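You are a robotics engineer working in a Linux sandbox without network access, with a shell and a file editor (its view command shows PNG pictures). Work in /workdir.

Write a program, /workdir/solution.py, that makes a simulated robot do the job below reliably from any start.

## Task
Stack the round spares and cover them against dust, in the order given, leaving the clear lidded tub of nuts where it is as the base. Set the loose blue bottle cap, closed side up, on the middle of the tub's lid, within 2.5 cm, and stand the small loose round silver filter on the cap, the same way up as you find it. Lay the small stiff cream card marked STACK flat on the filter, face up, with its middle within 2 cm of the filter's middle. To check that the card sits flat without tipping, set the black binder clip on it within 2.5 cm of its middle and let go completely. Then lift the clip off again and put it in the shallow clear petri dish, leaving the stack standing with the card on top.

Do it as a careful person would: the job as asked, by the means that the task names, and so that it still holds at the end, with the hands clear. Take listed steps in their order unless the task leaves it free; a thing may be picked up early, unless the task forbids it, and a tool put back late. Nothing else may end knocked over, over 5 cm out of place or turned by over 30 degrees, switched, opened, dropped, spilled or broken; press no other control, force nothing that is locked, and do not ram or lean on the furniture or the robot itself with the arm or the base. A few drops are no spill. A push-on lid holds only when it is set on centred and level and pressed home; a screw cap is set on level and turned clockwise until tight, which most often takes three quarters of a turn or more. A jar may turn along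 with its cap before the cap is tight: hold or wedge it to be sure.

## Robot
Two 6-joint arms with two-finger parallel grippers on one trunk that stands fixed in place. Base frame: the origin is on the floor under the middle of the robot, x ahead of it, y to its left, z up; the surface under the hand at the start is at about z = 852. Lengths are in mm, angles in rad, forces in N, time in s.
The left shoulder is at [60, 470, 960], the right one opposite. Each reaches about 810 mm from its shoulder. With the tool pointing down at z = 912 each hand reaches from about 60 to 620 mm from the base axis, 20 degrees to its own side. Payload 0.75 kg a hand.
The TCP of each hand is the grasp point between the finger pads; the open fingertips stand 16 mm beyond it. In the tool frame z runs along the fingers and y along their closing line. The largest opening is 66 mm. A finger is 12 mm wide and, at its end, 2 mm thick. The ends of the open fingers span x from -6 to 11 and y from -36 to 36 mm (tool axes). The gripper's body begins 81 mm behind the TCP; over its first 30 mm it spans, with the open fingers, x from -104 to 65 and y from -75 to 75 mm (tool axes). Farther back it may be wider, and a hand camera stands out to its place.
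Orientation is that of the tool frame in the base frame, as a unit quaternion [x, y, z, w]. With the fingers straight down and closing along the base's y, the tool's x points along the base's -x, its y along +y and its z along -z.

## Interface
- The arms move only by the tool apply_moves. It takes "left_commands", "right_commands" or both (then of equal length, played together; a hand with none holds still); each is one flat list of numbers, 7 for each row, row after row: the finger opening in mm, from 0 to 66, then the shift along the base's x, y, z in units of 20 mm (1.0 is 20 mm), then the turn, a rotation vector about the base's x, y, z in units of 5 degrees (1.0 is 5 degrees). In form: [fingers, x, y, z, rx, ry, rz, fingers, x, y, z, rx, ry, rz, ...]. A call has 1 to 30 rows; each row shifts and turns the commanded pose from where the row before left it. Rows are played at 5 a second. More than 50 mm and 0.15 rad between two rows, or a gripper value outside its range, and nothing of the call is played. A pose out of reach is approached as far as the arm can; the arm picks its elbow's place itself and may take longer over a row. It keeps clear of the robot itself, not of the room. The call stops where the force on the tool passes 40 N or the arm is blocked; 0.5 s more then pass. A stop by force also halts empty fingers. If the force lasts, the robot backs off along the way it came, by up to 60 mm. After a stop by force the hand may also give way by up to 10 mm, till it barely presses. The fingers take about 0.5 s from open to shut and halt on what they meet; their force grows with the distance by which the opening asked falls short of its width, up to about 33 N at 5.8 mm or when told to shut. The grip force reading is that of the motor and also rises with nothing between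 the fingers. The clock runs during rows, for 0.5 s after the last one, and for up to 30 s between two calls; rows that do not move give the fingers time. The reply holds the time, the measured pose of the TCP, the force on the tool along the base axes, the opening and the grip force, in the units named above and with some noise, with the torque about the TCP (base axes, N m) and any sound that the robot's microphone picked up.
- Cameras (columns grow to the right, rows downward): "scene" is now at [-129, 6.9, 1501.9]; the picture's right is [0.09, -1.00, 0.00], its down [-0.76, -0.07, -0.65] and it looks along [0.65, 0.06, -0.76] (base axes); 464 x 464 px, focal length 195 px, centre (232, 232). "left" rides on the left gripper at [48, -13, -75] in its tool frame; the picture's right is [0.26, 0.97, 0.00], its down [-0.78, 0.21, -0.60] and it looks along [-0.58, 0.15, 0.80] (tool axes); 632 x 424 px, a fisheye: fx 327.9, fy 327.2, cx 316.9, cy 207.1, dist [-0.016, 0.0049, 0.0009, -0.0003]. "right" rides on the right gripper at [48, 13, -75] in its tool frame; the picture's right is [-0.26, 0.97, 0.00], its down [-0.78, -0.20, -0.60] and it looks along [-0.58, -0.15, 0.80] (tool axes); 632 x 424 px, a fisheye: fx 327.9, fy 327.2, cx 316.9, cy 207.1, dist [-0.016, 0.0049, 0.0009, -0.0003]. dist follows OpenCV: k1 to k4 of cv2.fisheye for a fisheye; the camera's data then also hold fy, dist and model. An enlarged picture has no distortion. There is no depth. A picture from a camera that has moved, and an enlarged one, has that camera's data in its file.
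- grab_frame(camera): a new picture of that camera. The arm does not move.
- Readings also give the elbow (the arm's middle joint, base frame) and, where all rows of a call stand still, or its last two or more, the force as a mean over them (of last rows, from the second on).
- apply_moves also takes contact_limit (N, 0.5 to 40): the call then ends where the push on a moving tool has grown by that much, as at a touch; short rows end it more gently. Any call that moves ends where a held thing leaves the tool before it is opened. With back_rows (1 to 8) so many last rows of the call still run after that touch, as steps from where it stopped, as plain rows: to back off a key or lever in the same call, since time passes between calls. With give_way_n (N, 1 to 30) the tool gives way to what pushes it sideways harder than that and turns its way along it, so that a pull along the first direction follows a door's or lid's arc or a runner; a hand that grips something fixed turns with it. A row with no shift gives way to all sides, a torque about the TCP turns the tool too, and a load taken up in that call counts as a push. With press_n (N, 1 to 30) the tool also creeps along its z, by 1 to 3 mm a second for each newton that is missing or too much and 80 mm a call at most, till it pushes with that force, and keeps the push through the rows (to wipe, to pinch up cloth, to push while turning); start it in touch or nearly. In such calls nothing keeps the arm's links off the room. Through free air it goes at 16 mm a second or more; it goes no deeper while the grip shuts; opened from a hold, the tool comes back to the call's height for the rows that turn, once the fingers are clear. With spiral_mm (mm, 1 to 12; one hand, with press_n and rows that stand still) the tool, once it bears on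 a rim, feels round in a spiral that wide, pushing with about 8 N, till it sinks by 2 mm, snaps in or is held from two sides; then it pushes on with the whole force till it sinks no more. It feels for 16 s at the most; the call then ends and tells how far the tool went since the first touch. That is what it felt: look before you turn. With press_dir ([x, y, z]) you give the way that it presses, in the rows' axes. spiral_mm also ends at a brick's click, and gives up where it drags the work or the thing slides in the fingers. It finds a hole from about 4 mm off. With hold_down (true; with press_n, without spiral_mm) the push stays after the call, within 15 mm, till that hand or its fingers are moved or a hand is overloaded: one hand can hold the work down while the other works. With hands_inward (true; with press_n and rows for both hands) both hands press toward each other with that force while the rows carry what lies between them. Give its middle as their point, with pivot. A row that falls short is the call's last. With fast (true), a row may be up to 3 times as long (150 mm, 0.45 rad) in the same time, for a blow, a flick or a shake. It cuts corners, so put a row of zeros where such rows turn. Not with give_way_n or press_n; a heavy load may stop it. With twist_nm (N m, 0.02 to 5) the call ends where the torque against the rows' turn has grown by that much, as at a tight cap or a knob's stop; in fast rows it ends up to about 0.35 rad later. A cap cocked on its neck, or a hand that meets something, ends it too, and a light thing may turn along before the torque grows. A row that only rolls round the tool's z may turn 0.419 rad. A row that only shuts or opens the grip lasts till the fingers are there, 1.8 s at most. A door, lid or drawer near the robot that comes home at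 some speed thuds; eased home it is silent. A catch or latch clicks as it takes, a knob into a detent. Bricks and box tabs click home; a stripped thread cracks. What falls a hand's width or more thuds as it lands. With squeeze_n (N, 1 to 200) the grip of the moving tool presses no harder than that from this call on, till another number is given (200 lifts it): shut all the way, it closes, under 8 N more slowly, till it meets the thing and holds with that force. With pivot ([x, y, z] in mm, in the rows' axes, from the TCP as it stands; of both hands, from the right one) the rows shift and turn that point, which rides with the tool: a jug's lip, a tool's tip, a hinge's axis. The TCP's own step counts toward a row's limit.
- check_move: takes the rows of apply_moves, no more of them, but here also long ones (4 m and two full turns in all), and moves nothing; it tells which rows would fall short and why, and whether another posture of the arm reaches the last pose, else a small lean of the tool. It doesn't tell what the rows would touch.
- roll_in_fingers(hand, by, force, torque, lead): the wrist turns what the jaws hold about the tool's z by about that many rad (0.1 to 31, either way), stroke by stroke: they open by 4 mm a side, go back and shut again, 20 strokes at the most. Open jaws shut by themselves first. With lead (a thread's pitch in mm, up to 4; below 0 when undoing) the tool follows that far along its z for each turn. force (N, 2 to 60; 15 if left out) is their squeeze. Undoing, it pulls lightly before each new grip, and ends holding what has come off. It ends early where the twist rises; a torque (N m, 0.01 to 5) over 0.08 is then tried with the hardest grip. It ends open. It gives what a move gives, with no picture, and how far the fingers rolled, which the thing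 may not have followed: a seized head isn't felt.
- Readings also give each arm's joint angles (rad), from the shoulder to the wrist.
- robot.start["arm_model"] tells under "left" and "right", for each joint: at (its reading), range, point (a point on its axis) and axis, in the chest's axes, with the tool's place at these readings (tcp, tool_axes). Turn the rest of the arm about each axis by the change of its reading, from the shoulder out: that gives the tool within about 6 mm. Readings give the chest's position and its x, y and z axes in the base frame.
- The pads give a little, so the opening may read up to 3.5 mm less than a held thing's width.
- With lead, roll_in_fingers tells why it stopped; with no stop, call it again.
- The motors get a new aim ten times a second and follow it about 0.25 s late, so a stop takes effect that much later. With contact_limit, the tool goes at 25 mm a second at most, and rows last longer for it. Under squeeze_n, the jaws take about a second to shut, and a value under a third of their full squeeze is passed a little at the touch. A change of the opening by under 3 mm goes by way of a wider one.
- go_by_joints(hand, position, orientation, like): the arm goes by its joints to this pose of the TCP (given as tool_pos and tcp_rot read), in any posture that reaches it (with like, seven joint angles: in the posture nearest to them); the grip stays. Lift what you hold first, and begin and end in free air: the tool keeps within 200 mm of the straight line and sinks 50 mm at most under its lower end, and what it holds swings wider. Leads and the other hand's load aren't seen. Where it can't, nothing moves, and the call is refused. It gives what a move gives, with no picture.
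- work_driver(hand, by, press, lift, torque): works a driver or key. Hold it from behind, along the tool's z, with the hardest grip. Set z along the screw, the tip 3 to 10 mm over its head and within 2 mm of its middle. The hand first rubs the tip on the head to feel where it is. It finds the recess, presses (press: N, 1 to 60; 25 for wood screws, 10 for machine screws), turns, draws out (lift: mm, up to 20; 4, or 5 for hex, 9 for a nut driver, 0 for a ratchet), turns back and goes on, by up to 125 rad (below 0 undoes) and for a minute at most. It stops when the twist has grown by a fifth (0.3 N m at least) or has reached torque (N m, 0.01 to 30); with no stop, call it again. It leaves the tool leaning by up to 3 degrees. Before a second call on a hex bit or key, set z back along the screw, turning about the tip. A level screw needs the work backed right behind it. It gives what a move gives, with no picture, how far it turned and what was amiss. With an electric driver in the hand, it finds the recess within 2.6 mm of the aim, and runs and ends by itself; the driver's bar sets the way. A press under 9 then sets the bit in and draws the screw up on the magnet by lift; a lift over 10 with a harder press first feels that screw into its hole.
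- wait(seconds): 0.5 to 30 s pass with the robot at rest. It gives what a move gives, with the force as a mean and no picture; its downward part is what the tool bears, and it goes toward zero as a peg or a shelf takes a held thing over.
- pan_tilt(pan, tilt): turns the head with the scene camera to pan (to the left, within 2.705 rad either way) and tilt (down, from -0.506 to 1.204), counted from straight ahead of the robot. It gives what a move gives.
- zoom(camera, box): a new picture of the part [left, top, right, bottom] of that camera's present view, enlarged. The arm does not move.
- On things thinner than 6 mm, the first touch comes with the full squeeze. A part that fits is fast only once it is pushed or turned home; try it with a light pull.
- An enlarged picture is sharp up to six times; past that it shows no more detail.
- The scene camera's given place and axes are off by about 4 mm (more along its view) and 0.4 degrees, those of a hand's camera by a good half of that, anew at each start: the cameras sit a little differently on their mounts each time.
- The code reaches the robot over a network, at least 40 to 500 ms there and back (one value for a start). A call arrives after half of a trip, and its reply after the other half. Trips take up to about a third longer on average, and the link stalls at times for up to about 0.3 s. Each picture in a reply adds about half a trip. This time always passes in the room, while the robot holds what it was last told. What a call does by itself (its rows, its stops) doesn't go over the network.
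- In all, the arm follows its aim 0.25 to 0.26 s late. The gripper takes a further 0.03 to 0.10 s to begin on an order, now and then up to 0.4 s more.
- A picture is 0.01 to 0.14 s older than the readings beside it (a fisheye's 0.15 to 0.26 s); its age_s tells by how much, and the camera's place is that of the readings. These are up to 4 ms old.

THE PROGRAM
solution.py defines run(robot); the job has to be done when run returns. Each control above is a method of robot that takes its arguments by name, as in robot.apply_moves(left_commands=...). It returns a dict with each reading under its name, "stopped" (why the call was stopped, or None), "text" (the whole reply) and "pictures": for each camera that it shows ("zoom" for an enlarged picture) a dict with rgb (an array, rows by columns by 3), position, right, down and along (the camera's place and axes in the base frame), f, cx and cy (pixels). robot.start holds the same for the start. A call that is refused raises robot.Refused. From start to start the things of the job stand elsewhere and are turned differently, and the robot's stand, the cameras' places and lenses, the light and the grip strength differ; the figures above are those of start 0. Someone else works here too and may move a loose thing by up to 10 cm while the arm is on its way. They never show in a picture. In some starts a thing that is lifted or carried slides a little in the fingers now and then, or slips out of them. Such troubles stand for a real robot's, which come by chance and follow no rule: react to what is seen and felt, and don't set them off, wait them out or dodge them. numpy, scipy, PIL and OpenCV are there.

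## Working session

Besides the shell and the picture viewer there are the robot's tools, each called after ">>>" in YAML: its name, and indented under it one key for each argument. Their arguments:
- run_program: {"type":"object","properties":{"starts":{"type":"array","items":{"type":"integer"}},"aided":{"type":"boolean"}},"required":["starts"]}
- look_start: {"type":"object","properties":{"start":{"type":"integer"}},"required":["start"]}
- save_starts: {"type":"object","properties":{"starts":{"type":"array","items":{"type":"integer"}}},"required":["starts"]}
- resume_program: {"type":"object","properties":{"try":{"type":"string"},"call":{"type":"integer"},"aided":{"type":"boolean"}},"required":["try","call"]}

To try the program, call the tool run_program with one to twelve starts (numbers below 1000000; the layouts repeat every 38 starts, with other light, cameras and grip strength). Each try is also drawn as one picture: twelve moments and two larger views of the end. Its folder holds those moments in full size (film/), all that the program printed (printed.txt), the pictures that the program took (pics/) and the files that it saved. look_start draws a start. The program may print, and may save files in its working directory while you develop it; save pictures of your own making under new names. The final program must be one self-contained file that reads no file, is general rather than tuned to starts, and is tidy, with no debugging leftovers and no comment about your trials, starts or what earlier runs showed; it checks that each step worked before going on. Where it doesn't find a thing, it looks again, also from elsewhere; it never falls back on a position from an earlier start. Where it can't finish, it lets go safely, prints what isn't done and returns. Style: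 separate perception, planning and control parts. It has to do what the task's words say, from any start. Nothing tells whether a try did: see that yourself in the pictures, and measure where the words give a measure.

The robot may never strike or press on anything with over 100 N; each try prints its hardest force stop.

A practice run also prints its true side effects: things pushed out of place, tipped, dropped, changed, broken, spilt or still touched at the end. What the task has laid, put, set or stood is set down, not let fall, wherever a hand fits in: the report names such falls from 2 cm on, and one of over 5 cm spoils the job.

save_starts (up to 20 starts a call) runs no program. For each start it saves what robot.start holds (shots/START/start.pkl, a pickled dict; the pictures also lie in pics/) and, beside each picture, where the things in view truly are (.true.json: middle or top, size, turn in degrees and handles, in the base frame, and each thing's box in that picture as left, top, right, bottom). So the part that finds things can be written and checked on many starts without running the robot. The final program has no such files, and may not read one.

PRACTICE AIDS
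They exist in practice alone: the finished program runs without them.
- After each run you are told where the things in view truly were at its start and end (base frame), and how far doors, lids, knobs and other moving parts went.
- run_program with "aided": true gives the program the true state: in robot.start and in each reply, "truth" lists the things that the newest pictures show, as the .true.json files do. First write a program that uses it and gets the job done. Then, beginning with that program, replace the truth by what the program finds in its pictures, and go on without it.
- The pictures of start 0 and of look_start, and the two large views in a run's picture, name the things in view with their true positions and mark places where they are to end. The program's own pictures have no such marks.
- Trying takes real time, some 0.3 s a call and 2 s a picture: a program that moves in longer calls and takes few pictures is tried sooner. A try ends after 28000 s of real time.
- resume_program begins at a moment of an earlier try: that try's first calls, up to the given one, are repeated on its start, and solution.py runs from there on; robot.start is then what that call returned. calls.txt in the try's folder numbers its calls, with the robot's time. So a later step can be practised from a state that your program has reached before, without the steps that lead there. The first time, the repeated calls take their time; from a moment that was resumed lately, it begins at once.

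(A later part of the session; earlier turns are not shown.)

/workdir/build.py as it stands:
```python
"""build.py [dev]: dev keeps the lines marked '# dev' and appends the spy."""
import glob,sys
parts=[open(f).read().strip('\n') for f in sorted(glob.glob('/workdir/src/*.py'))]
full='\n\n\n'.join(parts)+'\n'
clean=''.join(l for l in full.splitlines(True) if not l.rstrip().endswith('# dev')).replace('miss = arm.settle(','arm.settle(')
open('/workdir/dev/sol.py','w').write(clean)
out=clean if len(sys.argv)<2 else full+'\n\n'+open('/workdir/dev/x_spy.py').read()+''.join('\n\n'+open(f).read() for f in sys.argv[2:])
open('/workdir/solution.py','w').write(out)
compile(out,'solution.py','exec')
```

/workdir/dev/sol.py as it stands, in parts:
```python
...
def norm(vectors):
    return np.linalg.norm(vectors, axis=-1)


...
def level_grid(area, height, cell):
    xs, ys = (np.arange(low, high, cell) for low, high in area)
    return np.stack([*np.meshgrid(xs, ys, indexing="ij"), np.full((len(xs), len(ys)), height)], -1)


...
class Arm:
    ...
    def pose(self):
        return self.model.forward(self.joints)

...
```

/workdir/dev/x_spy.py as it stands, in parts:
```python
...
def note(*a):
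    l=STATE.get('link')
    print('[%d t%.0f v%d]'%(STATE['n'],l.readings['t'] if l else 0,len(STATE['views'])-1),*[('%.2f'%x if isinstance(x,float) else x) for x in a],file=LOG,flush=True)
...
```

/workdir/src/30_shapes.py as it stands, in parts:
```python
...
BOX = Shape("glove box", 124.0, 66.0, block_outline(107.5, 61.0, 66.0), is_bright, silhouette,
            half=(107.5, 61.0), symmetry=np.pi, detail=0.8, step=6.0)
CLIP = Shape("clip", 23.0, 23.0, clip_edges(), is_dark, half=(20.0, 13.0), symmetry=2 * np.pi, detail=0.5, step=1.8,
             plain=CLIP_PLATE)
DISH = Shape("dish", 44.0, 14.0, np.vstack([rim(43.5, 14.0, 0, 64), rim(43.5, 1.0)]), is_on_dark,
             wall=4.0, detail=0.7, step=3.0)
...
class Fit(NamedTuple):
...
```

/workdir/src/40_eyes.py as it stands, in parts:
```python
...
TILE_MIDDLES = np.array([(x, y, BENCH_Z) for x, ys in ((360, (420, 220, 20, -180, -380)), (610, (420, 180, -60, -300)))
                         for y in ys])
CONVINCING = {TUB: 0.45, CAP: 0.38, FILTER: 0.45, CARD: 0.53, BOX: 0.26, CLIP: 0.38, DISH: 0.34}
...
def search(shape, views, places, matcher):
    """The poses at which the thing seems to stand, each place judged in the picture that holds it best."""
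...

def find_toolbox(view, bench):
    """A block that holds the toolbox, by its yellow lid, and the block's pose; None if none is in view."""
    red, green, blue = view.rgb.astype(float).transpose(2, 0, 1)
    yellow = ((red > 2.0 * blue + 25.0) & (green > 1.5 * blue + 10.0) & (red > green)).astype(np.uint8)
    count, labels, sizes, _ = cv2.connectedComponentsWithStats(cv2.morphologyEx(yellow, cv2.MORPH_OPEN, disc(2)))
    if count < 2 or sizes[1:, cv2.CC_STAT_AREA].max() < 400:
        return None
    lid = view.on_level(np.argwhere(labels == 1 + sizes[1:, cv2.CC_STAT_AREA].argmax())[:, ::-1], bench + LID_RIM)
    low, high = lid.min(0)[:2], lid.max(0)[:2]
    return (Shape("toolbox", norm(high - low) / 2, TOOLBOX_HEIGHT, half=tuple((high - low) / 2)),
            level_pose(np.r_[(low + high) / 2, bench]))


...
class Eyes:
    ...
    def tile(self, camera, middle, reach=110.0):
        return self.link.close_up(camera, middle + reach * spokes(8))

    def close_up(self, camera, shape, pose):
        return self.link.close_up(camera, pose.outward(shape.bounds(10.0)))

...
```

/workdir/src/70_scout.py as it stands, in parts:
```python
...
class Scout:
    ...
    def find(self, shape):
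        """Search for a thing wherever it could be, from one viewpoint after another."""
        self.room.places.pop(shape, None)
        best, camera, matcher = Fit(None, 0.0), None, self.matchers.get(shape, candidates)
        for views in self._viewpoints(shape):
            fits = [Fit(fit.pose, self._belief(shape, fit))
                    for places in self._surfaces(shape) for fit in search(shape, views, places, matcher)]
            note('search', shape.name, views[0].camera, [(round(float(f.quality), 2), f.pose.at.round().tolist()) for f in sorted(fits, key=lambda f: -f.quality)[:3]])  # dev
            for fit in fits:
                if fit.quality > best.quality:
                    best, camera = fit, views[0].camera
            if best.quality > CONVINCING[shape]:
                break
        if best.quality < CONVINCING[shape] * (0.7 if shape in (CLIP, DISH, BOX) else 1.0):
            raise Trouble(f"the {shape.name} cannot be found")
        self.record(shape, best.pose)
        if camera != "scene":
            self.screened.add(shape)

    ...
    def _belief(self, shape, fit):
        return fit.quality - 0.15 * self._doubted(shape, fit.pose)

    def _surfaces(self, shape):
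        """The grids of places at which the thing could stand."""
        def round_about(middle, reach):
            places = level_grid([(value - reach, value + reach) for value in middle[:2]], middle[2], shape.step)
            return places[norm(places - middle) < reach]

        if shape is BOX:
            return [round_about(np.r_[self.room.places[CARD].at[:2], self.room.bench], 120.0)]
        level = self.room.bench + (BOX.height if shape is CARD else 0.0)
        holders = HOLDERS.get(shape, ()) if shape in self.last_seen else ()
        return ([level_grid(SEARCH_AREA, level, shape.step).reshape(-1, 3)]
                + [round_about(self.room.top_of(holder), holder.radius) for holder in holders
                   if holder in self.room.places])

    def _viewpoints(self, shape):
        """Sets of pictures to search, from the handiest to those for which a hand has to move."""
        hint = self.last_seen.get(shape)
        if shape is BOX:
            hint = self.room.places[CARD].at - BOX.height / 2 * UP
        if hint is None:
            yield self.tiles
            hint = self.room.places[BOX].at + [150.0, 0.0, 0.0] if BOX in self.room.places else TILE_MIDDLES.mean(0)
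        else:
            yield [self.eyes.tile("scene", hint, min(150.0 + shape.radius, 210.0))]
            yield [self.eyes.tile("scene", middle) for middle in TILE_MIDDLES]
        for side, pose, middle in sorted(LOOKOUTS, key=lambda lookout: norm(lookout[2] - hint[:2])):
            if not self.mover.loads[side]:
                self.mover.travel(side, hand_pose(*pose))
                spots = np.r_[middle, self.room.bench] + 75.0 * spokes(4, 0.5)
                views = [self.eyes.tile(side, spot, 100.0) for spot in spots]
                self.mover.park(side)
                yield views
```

View /workdir/view/a.png

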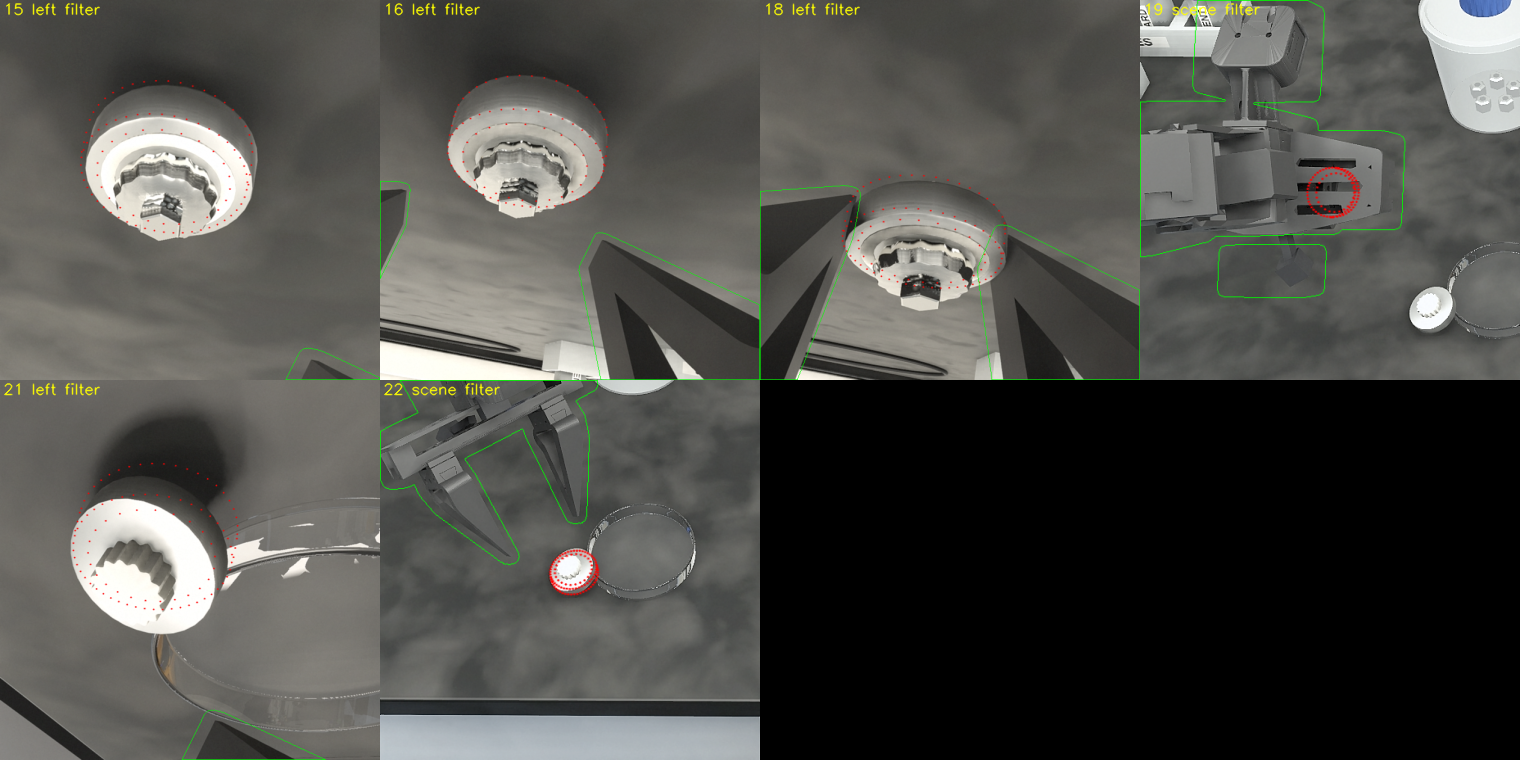

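```bash
cd /workdir && python3 - <<'E'
p='src/70_scout.py'; s=open(p).read()
old=s[s.index('        best, camera, matcher = Fit(None, 0.0)'):s.index("            for fit in fits:\n                if fit.quality > best.quality")]
new='''        best, camera, matcher = Fit(None, 0.0), None, self.matchers.get(shape, candidates)
        for views in self._viewpoints(shape):
            fits = [fit for places in self._surfaces(shape) for fit in search(shape, views, places, matcher)]
            note('search', shape.name, views[0].camera, [(round(float(f.quality), 2), f.pose.at.round().tolist()) for f in sorted(fits, key=lambda f: -f.quality)[:3]])  # dev
            if views[0].camera == "scene":  # a fit counts only in a picture that has all of it in view
                fits = [fit for pose in shortlist(shape, fits) for fit in matcher(
                    self.eyes.close_up("scene", shape, pose), shape, places_about(shape, pose.at, 4.0 * shape.step))]
                note('again', shape.name, [(round(float(f.quality), 2), f.pose.at.round().tolist()) for f in sorted(fits, key=lambda f: -f.quality)[:3]])  # dev
'''
s=s.replace(old,new)
s=s.replace('''                if fit.quality > best.quality:
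                    best, camera = fit, views[0].camera''','''                if self._belief(shape, fit) > best.quality:
                    best, camera = Fit(fit.pose, self._belief(shape, fit)), views[0].camera''')
s=s.replace("(0.7 if shape in (CLIP, DISH, BOX) else 1.0)","(0.7 if shape in (CLIP, DISH, BOX) else 0.85)")
old=s[s.index('        def round_about(middle, reach):'):s.index('        if shape is BOX:\n            return [round')]
s=s.replace(old,'').replace('round_about(np.r_','places_about(shape, np.r_').replace('round_about(self.room','places_about(shape, self.room')
s=s.replace('''            yield [self.eyes.tile("scene", middle) for middle in TILE_MIDDLES]
''','''            yield [self.eyes.tile("scene", middle) for middle in TILE_MIDDLES]
        yield [self.eyes.tile("scene", middle + [90.0, 100.0, 0.0]) for middle in TILE_MIDDLES]
''')
open(p,'w').write(s)
p='src/40_eyes.py'; s=open(p).read()
s=s.replace('''def find_toolbox(''','''def places_about(shape, middle, reach):
    places = level_grid([(value - reach, value + reach) for value in middle[:2]], middle[2], shape.step)
    return places[norm(places - middle) < reach]


def shortlist(shape, fits, count=3):
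    """The poses of the best fits that lie apart from each other."""
    least, poses = 0.6 * max([0.8 * CONVINCING[shape], *(fit.quality for fit in fits)]), []
    for fit in sorted(fits, key=lambda fit: -fit.quality):
        if fit.quality > least and all(norm(fit.pose.at - pose.at) > 3.0 * shape.step for pose in poses):
            poses.append(fit.pose)
    return poses[:count]


def find_toolbox(''')
open(p,'w').write(s)
E
python3 build.py dev; sed -n 75,100p src/70_scout.py; grep -h "held \(cap\|filter\|clip\)" runs/02[025]*/log.txt runs/016*/log.txt | python3 -c "
import sys,re,numpy as np
R=[]
for l in sys.stdin:
    m=re.search(r'held (\w+) ([\d.]+) \[(.*?)\] \[(.*?)\]',l); v=np.array(m.group(3).split(),float)
    if abs(v[2])>2.2: print(l.rstrip())
"
```

```text
        known = self.room.places.pop(shape, None)
        if known:
            pose = self.remeasure("scene", shape, known)
            if pose:
                return self.record(shape, pose)
            support = self.room.support_of(shape, known.at)
            if support and shape is not CARD:
                self.locate(support)
        self.find(shape)

    def find(self, shape):
        """Search for a thing wherever it could be, from one viewpoint after another."""
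        self.room.places.pop(shape, None)
        best, camera, matcher = Fit(None, 0.0), None, self.matchers.get(shape, candidates)
        for views in self._viewpoints(shape):
            fits = [fit for places in self._surfaces(shape) for fit in search(shape, views, places, matcher)]
            note('search', shape.name, views[0].camera, [(round(float(f.quality), 2), f.pose.at.round().tolist()) for f in sorted(fits, key=lambda f: -f.quality)[:3]])  # dev
            if views[0].camera == "scene":  # a fit counts only in a picture that has all of it in view
                fits = [fit for pose in shortlist(shape, fits) for fit in matcher(
                    self.eyes.close_up("scene", shape, pose), shape, places_about(shape, pose.at, 4.0 * shape.step))]
                note('again', shape.name, [(round(float(f.quality), 2), f.pose.at.round().tolist()) for f in sorted(fits, key=lambda f: -f.quality)[:3]])  # dev
            for fit in fits:
                if self._belief(shape, fit) > best.quality:
                    best, camera = Fit(fit.pose, self._belief(shape, fit)), views[0].camera
            if best.quality > CONVINCING[shape]:
                break
[212 t389 v67] held clip 0.55 [ 0.03 -1.84 -3.07] [-0.54  1.66 -0.39] 25.40
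[225 t519 v75] held clip 0.53 [-0.54  0.32 -2.51] [ 0.02 -0.2  -0.06] 25.50
[87 t196 v18] held filter 0.60 [ 1.78  0.24 -5.82] [-0.08  1.88  0.07] 35.50
[247 t600 v80] held clip 0.48 [-3.74  0.1  -2.85] [ 1.33 -2.21  0.58] 25.50
[56 t110 v6] held cap 0.57 [-2.22  1.74  2.81] [ 0.17 -2.68  0.1 ] 46.20
[178 t337 v50] held clip 0.52 [ 2.9  -9.47 -3.51] [-2.94 -7.28 -3.26] 25.40
[210 t400 v65] held clip 0.50 [ 0.15  1.83 -2.68] [ 0.65 -1.39 -1.87] 25.40
[181 t328 v56] held clip 0.51 [-1.42  0.88 -2.59] [-0.07 -0.27 -0.05] 25.30
[177 t339 v52] held clip 0.51 [ 4.73 -3.11 -2.8 ] [-0.42  0.25 -0.74] 25.30
[152 t298 v45] held clip 0.56 [-0.06 -0.05 -2.69] [ 0.02 -0.05  0.11] 25.40
[182 t334 v58] held clip 0.49 [-1.41  0.92 -5.34] [ 1.76 -3.12  0.81] 25.50
[153 t301 v45] held clip 0.52 [ 0.04 -0.75 -5.3 ] [ 0.04 -4.22  2.11] 25.20
[85 t174 v18] held filter 0.49 [0.58 0.31 3.44] [ 0.4  -4.04 -0.4 ] 35.50
[89 t183 v20] held filter 0.56 [ 1.23 -0.44 -7.09] [-0.77  3.62  0.82] 35.30
[98 t184 v25] held filter 0.52 [-0.66  0.96 -2.98] [-0.16 -4.48  0.12] 35.30
[102 t190 v27] held filter 0.58 [ 0.84 -1.85 -2.24] [ 0.91  3.6  -0.73] 35.30
[181 t345 v57] held clip 0.55 [-0.65  1.14 -2.29] [ 0.05 -0.39 -0.26] 25.40
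[184 t352 v59] held clip 0.67 [ 3.28 -1.3  -3.07] [ 0.73 -0.33  0.52] 25.40
[91 t204 v20] held filter 0.58 [-0.1  -0.24 -3.2 ] [-0.18  1.02  0.18] 35.50
[147 t335 v43] held clip 0.49 [ 0.93 -1.13  3.15] [-0.19  0.05  0.09] 25.50
[150 t343 v45] held clip 0.65 [-0.15 -0.62 -3.43] [-0.35 -0.28 -0.36] 25.20
[176 t399 v56] held clip 0.55 [-1.72 -0.81  2.74] [-0.46 -0.59 -0.82] 25.50
[215 t445 v67] held clip 0.57 [ 0.15  1.76 -2.87] [ 0.03 -0.19  0.32] 25.60
[221 t455 v69] held clip 0.47 [ 0.12  2.99 -2.38] [ 0.01 -0.31  0.31] 25.30
[149 t276 v43] held clip 0.79 [ 0.41 -0.33  2.38] [-0.07 -0.1  -0.15] 25.50
[82 t166 v18] held filter 0.52 [0.6  0.28 2.51] [ 0.27 -4.53 -0.25] 35.90
[151 t315 v43] held clip 0.69 [-0.07  0.18 -4.67] [-1.2  -0.39  0.06] 25.40
[141 t291 v42] held clip 0.47 [-2.    3.74 -3.71] [-0.46  5.86 -3.03] 25.20
[170 t355 v51] held clip 0.54 [-4.91  3.53  3.48] [ 0.71  0.41 -0.99] 25.50
[159 t325 v45] held clip 0.41 [ 2.62 -1.03  2.52] [1.16 0.77 0.07] 25.60
[61 t112 v7] held cap 0.63 [ 0.28 -0.49 -3.  ] [ 0.11  0.67 -0.11] 45.40
[61 t120 v7] held cap 0.52 [ 1.06 -1.01 -2.61] [ 0.56  2.59 -0.41] 46.20
[153 t302 v41] held clip 0.72 [ 2.36 -2.25  2.28] [-0.1   0.16  0.35] 25.40
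```

>>> run_program:
  starts: [55,56,57,61,63,64,65,66,69,71,75,76]
  aided: true

```text
start 55: the program ran to its end; ended at 792 s after 496 calls; force stops 0; side effects: binder clip was dropped, not set down; picture: runs/028_start55/film.png
truly, at the start (base frame, mm): cap middle [600.0, 200.0, 865.0], turned -90.0 degrees; tub lid middle [542.0, 68.0, 973.0], turned 81.0 degrees; spare filter middle [342.0, 177.0, 863.0], turned -79.0 degrees; sample card middle [420.0, -255.0, 918.0], turned -90.0 degrees; binder clip middle [423.0, -174.0, 858.0], turned 42.0 degrees; weighing dish top [466.0, -63.0, 856.0], turned -97.0 degrees; read key middle [293.0, 755.0, 1128.0], slid to -0.0 (shut 0.0, open 2.0); span key middle [294.0, 792.0, 1128.0], slid to -0.0 (shut 0.0, open 2.0); pump button middle [274.0, 697.0, 1042.0], slid to -0.0 (shut 0.0, open 2.0); printer flap middle [273.0, 745.0, 985.0], turned to 0.0 degrees (shut 0.0, open 80.0); analyser lid middle [330.0, 882.0, 1181.0], turned to 183.5 degrees (shut 0.0, open 184.0); right lid latch middle [298.0, 635.0, 978.0], turned to 90.0 degrees (shut 0.0, open 90.0); clip jaw middle [422.0, -173.0, 864.0], turned to -0.0 degrees (shut 0.0, open 35.0); power button middle [275.0, 763.0, 914.0], slid to -0.0 (shut 0.0, open 2.0); petri dish middle [466.0, -63.0, 859.0], turned -97.0 degrees; box of nitrile gloves middle [420.0, -320.0, 885.0], turned -90.0 degrees
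truly, at the end (base frame, mm): cap middle [541.0, 69.0, 987.0], turned -84.0 degrees; tub lid middle [536.0, 73.0, 973.0], turned 80.0 degrees; spare filter middle [540.0, 72.0, 1011.0], turned -110.0 degrees; sample card middle [539.0, 71.0, 1023.0], turned -77.0 degrees; binder clip middle [428.0, -50.0, 865.0], turned -120.0 degrees; weighing dish top [438.0, -33.0, 856.0], turned -100.0 degrees; right lid latch middle [298.0, 635.0, 978.0], turned to 90.0 degrees (shut 0.0, open 90.0); box of nitrile gloves middle [420.0, -320.0, 885.0], turned -90.0 degrees; left toolbox latch middle [582.0, -439.0, 991.0], turned to -0.0 degrees (shut 0.0, open 100.0); printer flap middle [273.0, 745.0, 985.0], turned to 0.0 degrees (shut 0.0, open 80.0)
truly, parts that move: read key slides from 0 (shut) to 2 (open) mm: -0 at the start, -0 to -0 on the way, -0 at the end; span key slides from 0 (shut) to 2 (open) mm: -0 at the start, -0 to -0 on the way, -0 at the end; pump button slides from 0 (shut) to 2 (open) mm: -0 at the start, -0 to -0 on the way, -0 at the end; printer flap turns from 0 (shut) to 80 (open) degrees: 0 at the start, 0 to 0 on the way, 0 at the end; analyser lid turns from 0 (shut) to 184 (open) degrees: 183.5 at the start, 183.5 to 183.5 on the way, 183.5 at the end; right lid latch turns from 0 (shut) to 90 (open) degrees: 90 at the start, 90 to 90 on the way, 90 at the end; clip jaw turns from 0 (shut) to 35 (open) degrees: -0 at the start, -0 to -0 on the way, -0 at the end; power button slides from 0 (shut) to 2 (open) mm: -0 at the start, -0 to -0 on the way, -0 at the end
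Trouble: the left hand has lost what it held
Trouble: the left hand has lost what it held
Trouble: the clip is not where it was
Trouble: the fingers did not close on the clip
Trouble: the fingers did not close on the clip
Trouble: the fingers did not close on the clip
Stopped: no hand can bring the clip to the dish
Not done: put the clip in the dish
Not done: leave the stack standing with the card on top

start 56: the program ran to its end; ended at 431 s after 239 calls; force stops 0; side effects: none; picture: runs/028_start56/film.png
truly, at the start (base frame, mm): cap middle [600.0, 200.0, 865.0], turned -90.0 degrees; tub lid middle [555.0, 73.0, 973.0], turned -18.0 degrees; spare filter middle [438.0, 281.0, 863.0], turned -24.0 degrees; sample card middle [420.0, -255.0, 918.0], turned -90.0 degrees; binder clip middle [448.0, -89.0, 858.0], turned -6.0 degrees; weighing dish top [319.0, 39.0, 856.0], turned 36.0 degrees; read key middle [293.0, 755.0, 1128.0], slid to -0.0 (shut 0.0, open 2.0); span key middle [294.0, 792.0, 1128.0], slid to -0.0 (shut 0.0, open 2.0); pump button middle [274.0, 697.0, 1042.0], slid to -0.0 (shut 0.0, open 2.0); print button middle [275.0, 792.0, 1042.0], slid to -0.0 (shut 0.0, open 2.0); ignite key middle [295.0, 867.0, 1128.0], slid to -0.0 (shut 0.0, open 2.0); analyser lid middle [330.0, 882.0, 1181.0], turned to 183.5 degrees (shut 0.0, open 184.0); printer flap middle [273.0, 745.0, 985.0], turned to 0.0 degrees (shut 0.0, open 80.0); right lid latch middle [298.0, 635.0, 978.0], turned to 90.0 degrees (shut 0.0, open 90.0); petri dish middle [319.0, 39.0, 859.0], turned 36.0 degrees; clip jaw middle [448.0, -88.0, 864.0], turned to -0.0 degrees (shut 0.0, open 35.0)
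truly, at the end (base frame, mm): cap middle [553.0, 73.0, 987.0], turned -90.0 degrees; tub lid middle [550.0, 77.0, 973.0], turned -18.0 degrees; spare filter middle [553.0, 75.0, 1011.0], turned -52.0 degrees; sample card middle [552.0, 76.0, 1023.0], turned -78.0 degrees; binder clip middle [320.0, 43.0, 862.0], turned 179.0 degrees; weighing dish top [319.0, 39.0, 856.0], turned 36.0 degrees; right lid latch middle [298.0, 635.0, 978.0], turned to 90.0 degrees (shut 0.0, open 90.0); box of nitrile gloves middle [420.0, -320.0, 885.0], turned -90.0 degrees; left toolbox latch middle [582.0, -439.0, 991.0], turned to -0.0 degrees (shut 0.0, open 100.0); printer flap middle [273.0, 745.0, 985.0], turned to 0.0 degrees (shut 0.0, open 80.0); result slip middle [547.0, -340.0, 852.0], its own corners [[522.0, -260.0, 852.0], [522.0, -420.0, 852.0], [572.0, -420.0, 853.0], [572.0, -260.0, 852.0]], 100% lying open; mains adaptor middle [554.0, -486.0, 873.0], turned -90.0 degrees; tube cap middle [638.0, 468.0, 953.0], turned -90.0 degrees
truly, parts that move: read key slides from 0 (shut) to 2 (open) mm: -0 at the start, -0 to -0 on the way, -0 at the end; span key slides from 0 (shut) to 2 (open) mm: -0 at the start, -0 to -0 on the way, -0 at the end; pump button slides from 0 (shut) to 2 (open) mm: -0 at the start, -0 to -0 on the way, -0 at the end; print button slides from 0 (shut) to 2 (open) mm: -0 at the start, -0 to -0 on the way, -0 at the end; ignite key slides from 0 (shut) to 2 (open) mm: -0 at the start, -0 to -0 on the way, -0 at the end; analyser lid turns from 0 (shut) to 184 (open) degrees: 183.5 at the start, 183.5 to 183.5 on the way, 183.5 at the end; printer flap turns from 0 (shut) to 80 (open) degrees: 0 at the start, 0 to 0 on the way, 0 at the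 end; right lid latch turns from 0 (shut) to 90 (open) degrees: 90 at the start, 90 to 90 on the way, 90 at the end
Trouble: the filter is not where it was
The stack stands with the card on top, and the clip is in the dish.

start 57: the program ran to its end; ended at 434 s after 216 calls; force stops 0; side effects: none; picture: runs/028_start57/film.png
truly, at the start (base frame, mm): cap middle [600.0, 250.0, 865.0], turned -90.0 degrees; tub lid middle [677.0, 127.0, 973.0], turned -168.0 degrees; spare filter middle [531.0, 305.0, 863.0], turned -85.0 degrees; sample card middle [420.0, -205.0, 918.0], turned -90.0 degrees; binder clip middle [476.0, -68.0, 858.0], turned -23.0 degrees; weighing dish top [447.0, 173.0, 856.0], turned 20.0 degrees; petri dish middle [447.0, 173.0, 859.0], turned 20.0 degrees; box of nitrile gloves middle [420.0, -270.0, 885.0], turned -90.0 degrees; clip jaw middle [476.0, -68.0, 864.0], turned to -0.0 degrees (shut 0.0, open 35.0); mains connector middle [554.0, -61.0, 860.0], turned 0.0 degrees; tool drawer middle [443.0, 220.0, 719.0], slid to 0.0 (shut 0.0, open 360.0); result slip middle [547.0, -290.0, 852.0], its own corners [[522.0, -210.0, 852.0], [522.0, -370.0, 852.0], [572.0, -370.0, 853.0], [572.0, -210.0, 852.0]], 100% lying open; tub of tube nuts middle [677.0, 127.0, 911.0], turned -168.0 degrees; left toolbox latch middle [582.0, -389.0, 991.0], turned to -0.0 degrees (shut 0.0, open 100.0); pen middle [587.0, -300.0, 857.0], turned -90.0 degrees
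truly, at the end (base frame, mm): cap middle [666.0, 135.0, 987.0], turned -120.0 degrees; tub lid middle [676.0, 127.0, 973.0], turned -168.0 degrees; spare filter middle [663.0, 136.0, 1011.0], turned -75.0 degrees; sample card middle [661.0, 137.0, 1023.0], turned -62.0 degrees; binder clip middle [452.0, 167.0, 862.0], turned 30.0 degrees; weighing dish top [447.0, 173.0, 856.0], turned 20.0 degrees; box of nitrile gloves middle [420.0, -270.0, 885.0], turned -90.0 degrees; left toolbox latch middle [582.0, -389.0, 991.0], turned to -0.0 degrees (shut 0.0, open 100.0); mains adaptor middle [554.0, -436.0, 873.0], turned -90.0 degrees; clip jaw middle [452.0, 168.0, 868.0], turned to -0.0 degrees (shut 0.0, open 35.0)
truly, parts that move: clip jaw turns from 0 (shut) to 35 (open) degrees: -0 at the start, -0 to -0 on the way, -0 at the end; tool drawer slides from 0 (shut) to 360 (open) mm: 0 at the start, 0 to 0 on the way, 0 at the end; left toolbox latch turns from 0 (shut) to 100 (open) degrees: -0 at the start, -0 to -0 on the way, -0 at the end; toolbox lid turns from 0 (shut) to 105 (open) degrees: -0 at the start, -0 to -0 on the way, -0 at the end; toolbox handle turns from 0 (shut) to 95 (open) degrees: -0 at the start, -0 to -0 on the way, -0 at the end; right toolbox latch turns from 0 (shut) to 100 (open) degrees: -0 at the start, -0 to -0 on the way, -0 at the end; right lid latch turns from 0 (shut) to 90 (open) degrees: 90 at the start, 90 to 90 on the way, 90 at the end
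Trouble: the clip is not where it was
The stack stands with the card on top, and the clip is in the dish.

start 61: the program ran to its end; ended at 450 s after 204 calls; force stops 0; side effects: none; picture: runs/028_start61/film.png
truly, at the start (base frame, mm): cap middle [550.0, 250.0, 865.0], turned -90.0 degrees; tub lid middle [538.0, 97.0, 973.0], turned 107.0 degrees; spare filter middle [375.0, 244.0, 863.0], turned 5.0 degrees; sample card middle [370.0, -205.0, 918.0], turned -90.0 degrees; binder clip middle [366.0, -120.0, 858.0], turned 60.0 degrees; weighing dish top [332.0, 28.0, 856.0], turned 117.0 degrees; pump button middle [223.0, 747.0, 1042.0], slid to -0.0 (shut 0.0, open 2.0); print button middle [225.0, 842.0, 1042.0], slid to -0.0 (shut 0.0, open 2.0); right lid latch middle [248.0, 685.0, 978.0], turned to 90.0 degrees (shut 0.0, open 90.0); printer flap middle [222.0, 795.0, 985.0], turned to 0.0 degrees (shut 0.0, open 80.0); analyser lid middle [280.0, 932.0, 1181.0], turned to 183.5 degrees (shut 0.0, open 184.0); clip jaw middle [365.0, -120.0, 864.0], turned to -0.0 degrees (shut 0.0, open 35.0); box of nitrile gloves middle [370.0, -270.0, 885.0], turned -90.0 degrees; petri dish middle [332.0, 28.0, 859.0], turned 117.0 degrees; power button middle [225.0, 813.0, 914.0], slid to -0.0 (shut 0.0, open 2.0); mains connector middle [504.0, -61.0, 860.0], turned 0.0 degrees
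truly, at the end (base frame, mm): cap middle [536.0, 96.0, 987.0], turned -82.0 degrees; tub lid middle [536.0, 98.0, 973.0], turned 106.0 degrees; spare filter middle [535.0, 98.0, 1011.0], turned -23.0 degrees; sample card middle [535.0, 98.0, 1023.0], turned -67.0 degrees; binder clip middle [340.0, 26.0, 862.0], turned 69.0 degrees; weighing dish top [332.0, 28.0, 856.0], turned 117.0 degrees; left toolbox latch middle [532.0, -389.0, 991.0], turned to -0.0 degrees (shut 0.0, open 100.0); box of nitrile gloves middle [370.0, -270.0, 885.0], turned -90.0 degrees; right lid latch middle [248.0, 685.0, 978.0], turned to 90.0 degrees (shut 0.0, open 90.0); mains adaptor middle [504.0, -436.0, 873.0], turned -90.0 degrees; toolbox lid middle [629.0, -510.0, 1020.0], turned to -0.0 degrees (shut 0.0, open 105.0); tube cap middle [588.0, 518.0, 953.0], turned -90.0 degrees; right toolbox latch middle [542.0, -629.0, 991.0], turned to -0.0 degrees (shut 0.0, open 100.0); result slip middle [497.0, -290.0, 852.0], its own corners [[472.0, -210.0, 852.0], [472.0, -370.0, 852.0], [522.0, -370.0, 853.0], [522.0, -210.0, 852.0]], 100% lying open; toolbox handle middle [648.0, -509.0, 1033.0], turned to -0.0 degrees (shut 0.0, open 95.0)
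truly, parts that move: pump button slides from 0 (shut) to 2 (open) mm: -0 at the start, -0 to -0 on the way, -0 at the end; print button slides from 0 (shut) to 2 (open) mm: -0 at the start, -0 to -0 on the way, -0 at the end; right lid latch turns from 0 (shut) to 90 (open) degrees: 90 at the start, 90 to 90 on the way, 90 at the end; printer flap turns from 0 (shut) to 80 (open) degrees: 0 at the start, 0 to 0 on the way, 0 at the end; analyser lid turns from 0 (shut) to 184 (open) degrees: 183.5 at the start, 183.5 to 183.5 on the way, 183.5 at the end; clip jaw turns from 0 (shut) to 35 (open) degrees: -0 at the start, -0 to -0 on the way, -0 at the end; power button slides from 0 (shut) to 2 (open) mm: -0 at the start, -0 to -0 on the way, -0 at the end; left toolbox latch turns from 0 (shut) to 100 (open) degrees: -0 at the start, -0 to -0 on the way, -0 at the end
The stack stands with the card on top, and the clip is in the dish.

start 63: the program ran to its end; ended at 471 s after 236 calls; force stops 0; side effects: none; picture: runs/028_start63/film.png
truly, at the start (base frame, mm): cap middle [600.0, 250.0, 865.0], turned -90.0 degrees; tub lid middle [478.0, 150.0, 973.0], turned 14.0 degrees; spare filter middle [512.0, 255.0, 863.0], turned 2.0 degrees; sample card middle [420.0, -205.0, 918.0], turned -90.0 degrees; binder clip middle [553.0, -185.0, 858.0], turned 173.0 degrees; weighing dish top [425.0, 16.0, 856.0], turned 167.0 degrees; pump button middle [272.0, 749.0, 1042.0], slid to -0.0 (shut 0.0, open 2.0); read key middle [291.0, 807.0, 1128.0], slid to -0.0 (shut 0.0, open 2.0); right lid latch middle [296.0, 687.0, 978.0], turned to 90.0 degrees (shut 0.0, open 90.0); span key middle [292.0, 844.0, 1128.0], slid to -0.0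 (shut 0.0, open 2.0); print button middle [274.0, 844.0, 1042.0], slid to -0.0 (shut 0.0, open 2.0); printer flap middle [271.0, 797.0, 985.0], turned to -0.0 degrees (shut 0.0, open 80.0); zero key middle [293.0, 881.0, 1128.0], slid to -0.0 (shut 0.0, open 2.0); ignite key middle [294.0, 918.0, 1128.0], slid to -0.0 (shut 0.0, open 2.0); analyser lid middle [330.0, 933.0, 1181.0], turned to 183.5 degrees (shut 0.0, open 184.0); petri dish middle [425.0, 16.0, 859.0], turned 167.0 degrees
truly, at the end (base frame, mm): cap middle [478.0, 150.0, 987.0], turned -98.0 degrees; tub lid middle [476.0, 153.0, 973.0], turned 15.0 degrees; spare filter middle [478.0, 150.0, 1011.0], turned 4.0 degrees; sample card middle [477.0, 152.0, 1023.0], turned -52.0 degrees; binder clip middle [428.0, 20.0, 862.0], turned 99.0 degrees; weighing dish top [424.0, 22.0, 856.0], turned 167.0 degrees; box of nitrile gloves middle [420.0, -270.0, 885.0], turned -90.0 degrees; left toolbox latch middle [582.0, -389.0, 991.0], turned to -0.0 degrees (shut 0.0, open 100.0); right lid latch middle [296.0, 687.0, 978.0], turned to 90.0 degrees (shut 0.0, open 90.0); tub of tube nuts middle [476.0, 153.0, 911.0], turned 15.0 degrees; mains adaptor middle [554.0, -436.0, 873.0], turned -90.0 degrees
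truly, parts that move: pump button slides from 0 (shut) to 2 (open) mm: -0 at the start, -0 to -0 on the way, -0 at the end; read key slides from 0 (shut) to 2 (open) mm: -0 at the start, -0 to -0 on the way, -0 at the end; right lid latch turns from 0 (shut) to 90 (open) degrees: 90 at the start, 90 to 90 on the way, 90 at the end; span key slides from 0 (shut) to 2 (open) mm: -0 at the start, -0 to -0 on the way, -0 at the end; print button slides from 0 (shut) to 2 (open) mm: -0 at the start, -0 to -0 on the way, -0 at the end; printer flap turns from 0 (shut) to 80 (open) degrees: -0 at the start, -0 to -0 on the way, -0 at the end; zero key slides from 0 (shut) to 2 (open) mm: -0 at the start, -0 to -0 on the way, -0 at the end; ignite key slides from 0 (shut) to 2 (open) mm: -0 at the start, -0 to -0 on the way, -0 at the end
The stack stands with the card on top, and the clip is in the dish.

start 64: the program ran to its end; ended at 399 s after 204 calls; force stops 0; side effects: none; picture: runs/028_start64/film.png
truly, at the start (base frame, mm): cap middle [600.0, 250.0, 865.0], turned -90.0 degrees; tub lid middle [667.0, 120.0, 973.0], turned 95.0 degrees; spare filter middle [445.0, 288.0, 863.0], turned 107.0 degrees; sample card middle [420.0, -205.0, 918.0], turned -90.0 degrees; binder clip middle [490.0, -99.0, 858.0], turned -108.0 degrees; weighing dish top [411.0, 152.0, 856.0], turned -149.0 degrees; read key middle [293.0, 805.0, 1128.0], slid to -0.0 (shut 0.0, open 2.0); right lid latch middle [298.0, 685.0, 978.0], turned to 90.0 degrees (shut 0.0, open 90.0); span key middle [294.0, 842.0, 1128.0], slid to -0.0 (shut 0.0, open 2.0); printer flap middle [273.0, 795.0, 985.0], turned to 0.0 degrees (shut 0.0, open 80.0); print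 button middle [275.0, 842.0, 1042.0], slid to -0.0 (shut 0.0, open 2.0); power button middle [275.0, 813.0, 914.0], slid to -0.0 (shut 0.0, open 2.0); analyser lid middle [330.0, 932.0, 1181.0], turned to 183.5 degrees (shut 0.0, open 184.0); box of nitrile gloves middle [420.0, -270.0, 885.0], turned -90.0 degrees; heater switch middle [297.0, 982.0, 1134.0], turned to -11.0 degrees (shut -11.0, open 11.0); clip jaw middle [490.0, -100.0, 864.0], turned to -0.0 degrees (shut 0.0, open 35.0)
truly, at the end (base frame, mm): cap middle [653.0, 126.0, 987.0], turned -75.0 degrees; tub lid middle [665.0, 120.0, 973.0], turned 94.0 degrees; spare filter middle [652.0, 127.0, 1011.0], turned 70.0 degrees; sample card middle [652.0, 128.0, 1023.0], turned -61.0 degrees; binder clip middle [407.0, 152.0, 862.0], turned -100.0 degrees; weighing dish top [411.0, 152.0, 856.0], turned -149.0 degrees; box of nitrile gloves middle [420.0, -270.0, 885.0], turned -90.0 degrees; left toolbox latch middle [582.0, -389.0, 991.0], turned to -0.0 degrees (shut 0.0, open 100.0); right lid latch middle [298.0, 685.0, 978.0], turned to 90.0 degrees (shut 0.0, open 90.0); clip jaw middle [408.0, 152.0, 868.0], turned to -0.0 degrees (shut 0.0, open 35.0); mains adaptor middle [554.0, -436.0, 873.0], turned -90.0 degrees
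truly, parts that move: read key slides from 0 (shut) to 2 (open) mm: -0 at the start, -0 to -0 on the way, -0 at the end; right lid latch turns from 0 (shut) to 90 (open) degrees: 90 at the start, 90 to 90 on the way, 90 at the end; span key slides from 0 (shut) to 2 (open) mm: -0 at the start, -0 to -0 on the way, -0 at the end; printer flap turns from 0 (shut) to 80 (open) degrees: 0 at the start, 0 to 0 on the way, 0 at the end; print button slides from 0 (shut) to 2 (open) mm: -0 at the start, -0 to -0 on the way, -0 at the end; power button slides from 0 (shut) to 2 (open) mm: -0 at the start, -0 to -0 on the way, -0 at the end; analyser lid turns from 0 (shut) to 184 (open) degrees: 183.5 at the start, 183.5 to 183.5 on the way, 183.5 at the end; heater switch turns from -11 (shut) to 11 (open) degrees: -11 at the start, -11 to -11 on the way, -11 at the end
The stack stands with the card on top, and the clip is in the dish.

start 65: the program ran to its end; ended at 509 s after 267 calls; force stops 3, the hardest at 40 N; side effects: none; picture: runs/028_start65/film.png
truly, at the start (base frame, mm): cap middle [600.0, 250.0, 865.0], turned -90.0 degrees; tub lid middle [661.0, 86.0, 973.0], turned -65.0 degrees; spare filter middle [487.0, 218.0, 863.0], turned -175.0 degrees; sample card middle [420.0, -205.0, 918.0], turned -90.0 degrees; binder clip middle [507.0, -60.0, 858.0], turned -82.0 degrees; weighing dish top [486.0, 39.0, 856.0], turned 141.0 degrees; pump button middle [274.0, 747.0, 1042.0], slid to -0.0 (shut 0.0, open 2.0); read key middle [293.0, 805.0, 1128.0], slid to -0.0 (shut 0.0, open 2.0); right lid latch middle [298.0, 685.0, 978.0], turned to 90.0 degrees (shut 0.0, open 90.0); span key middle [293.0, 842.0, 1128.0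], slid to -0.0 (shut 0.0, open 2.0); printer flap middle [272.0, 795.0, 985.0], turned to -0.0 degrees (shut 0.0, open 80.0); print button middle [275.0, 843.0, 1042.0], slid to -0.0 (shut 0.0, open 2.0); zero key middle [294.0, 879.0, 1128.0], slid to -0.0 (shut 0.0, open 2.0); ignite key middle [295.0, 917.0, 1128.0], slid to -0.0 (shut 0.0, open 2.0); power button middle [275.0, 813.0, 914.0], slid to -0.0 (shut 0.0, open 2.0); box of nitrile gloves middle [420.0, -270.0, 885.0], turned -90.0 degrees
truly, at the end (base frame, mm): cap middle [649.0, 93.0, 987.0], turned -87.0 degrees; tub lid middle [659.0, 88.0, 973.0], turned -66.0 degrees; spare filter middle [650.0, 95.0, 1011.0], turned 158.0 degrees; sample card middle [646.0, 95.0, 1023.0], turned -60.0 degrees; binder clip middle [487.0, 39.0, 862.0], turned -164.0 degrees; weighing dish top [486.0, 39.0, 856.0], turned 141.0 degrees; left toolbox latch middle [582.0, -389.0, 991.0], turned to -0.0 degrees (shut 0.0, open 100.0); box of nitrile gloves middle [420.0, -270.0, 885.0], turned -90.0 degrees; right lid latch middle [298.0, 685.0, 978.0], turned to 90.0 degrees (shut 0.0, open 90.0); mains adaptor middle [554.0, -436.0, 873.0], turned -90.0 degrees
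truly, parts that move: pump button slides from 0 (shut) to 2 (open) mm: -0 at the start, -0 to -0 on the way, -0 at the end; read key slides from 0 (shut) to 2 (open) mm: -0 at the start, -0 to -0 on the way, -0 at the end; right lid latch turns from 0 (shut) to 90 (open) degrees: 90 at the start, 90 to 90 on the way, 90 at the end; span key slides from 0 (shut) to 2 (open) mm: -0 at the start, -0 to -0 on the way, -0 at the end; printer flap turns from 0 (shut) to 80 (open) degrees: -0 at the start, -0 to -0 on the way, -0 at the end; print button slides from 0 (shut) to 2 (open) mm: -0 at the start, -0 to -0 on the way, -0 at the end; zero key slides from 0 (shut) to 2 (open) mm: -0 at the start, -0 to -0 on the way, -0 at the end; ignite key slides from 0 (shut) to 2 (open) mm: -0 at the start, -0 to -0 on the way, -0 at the end
Trouble: the left arm was stopped: stopped in row 3 (left hand): the force on the tool passed its limit at 40 N (the readings are from after the stop); the commanded pose is now the measured one
Trouble: the left arm was stopped: stopped in row 3 (left hand): the force on the tool passed its limit at 40 N (the readings are from after the stop); the commanded pose is now the measured one
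Trouble: the left arm was stopped: stopped in row 4 (left hand): the force on the tool passed its limit at 40 N (the readings are from after the stop); the commanded pose is now the measured one
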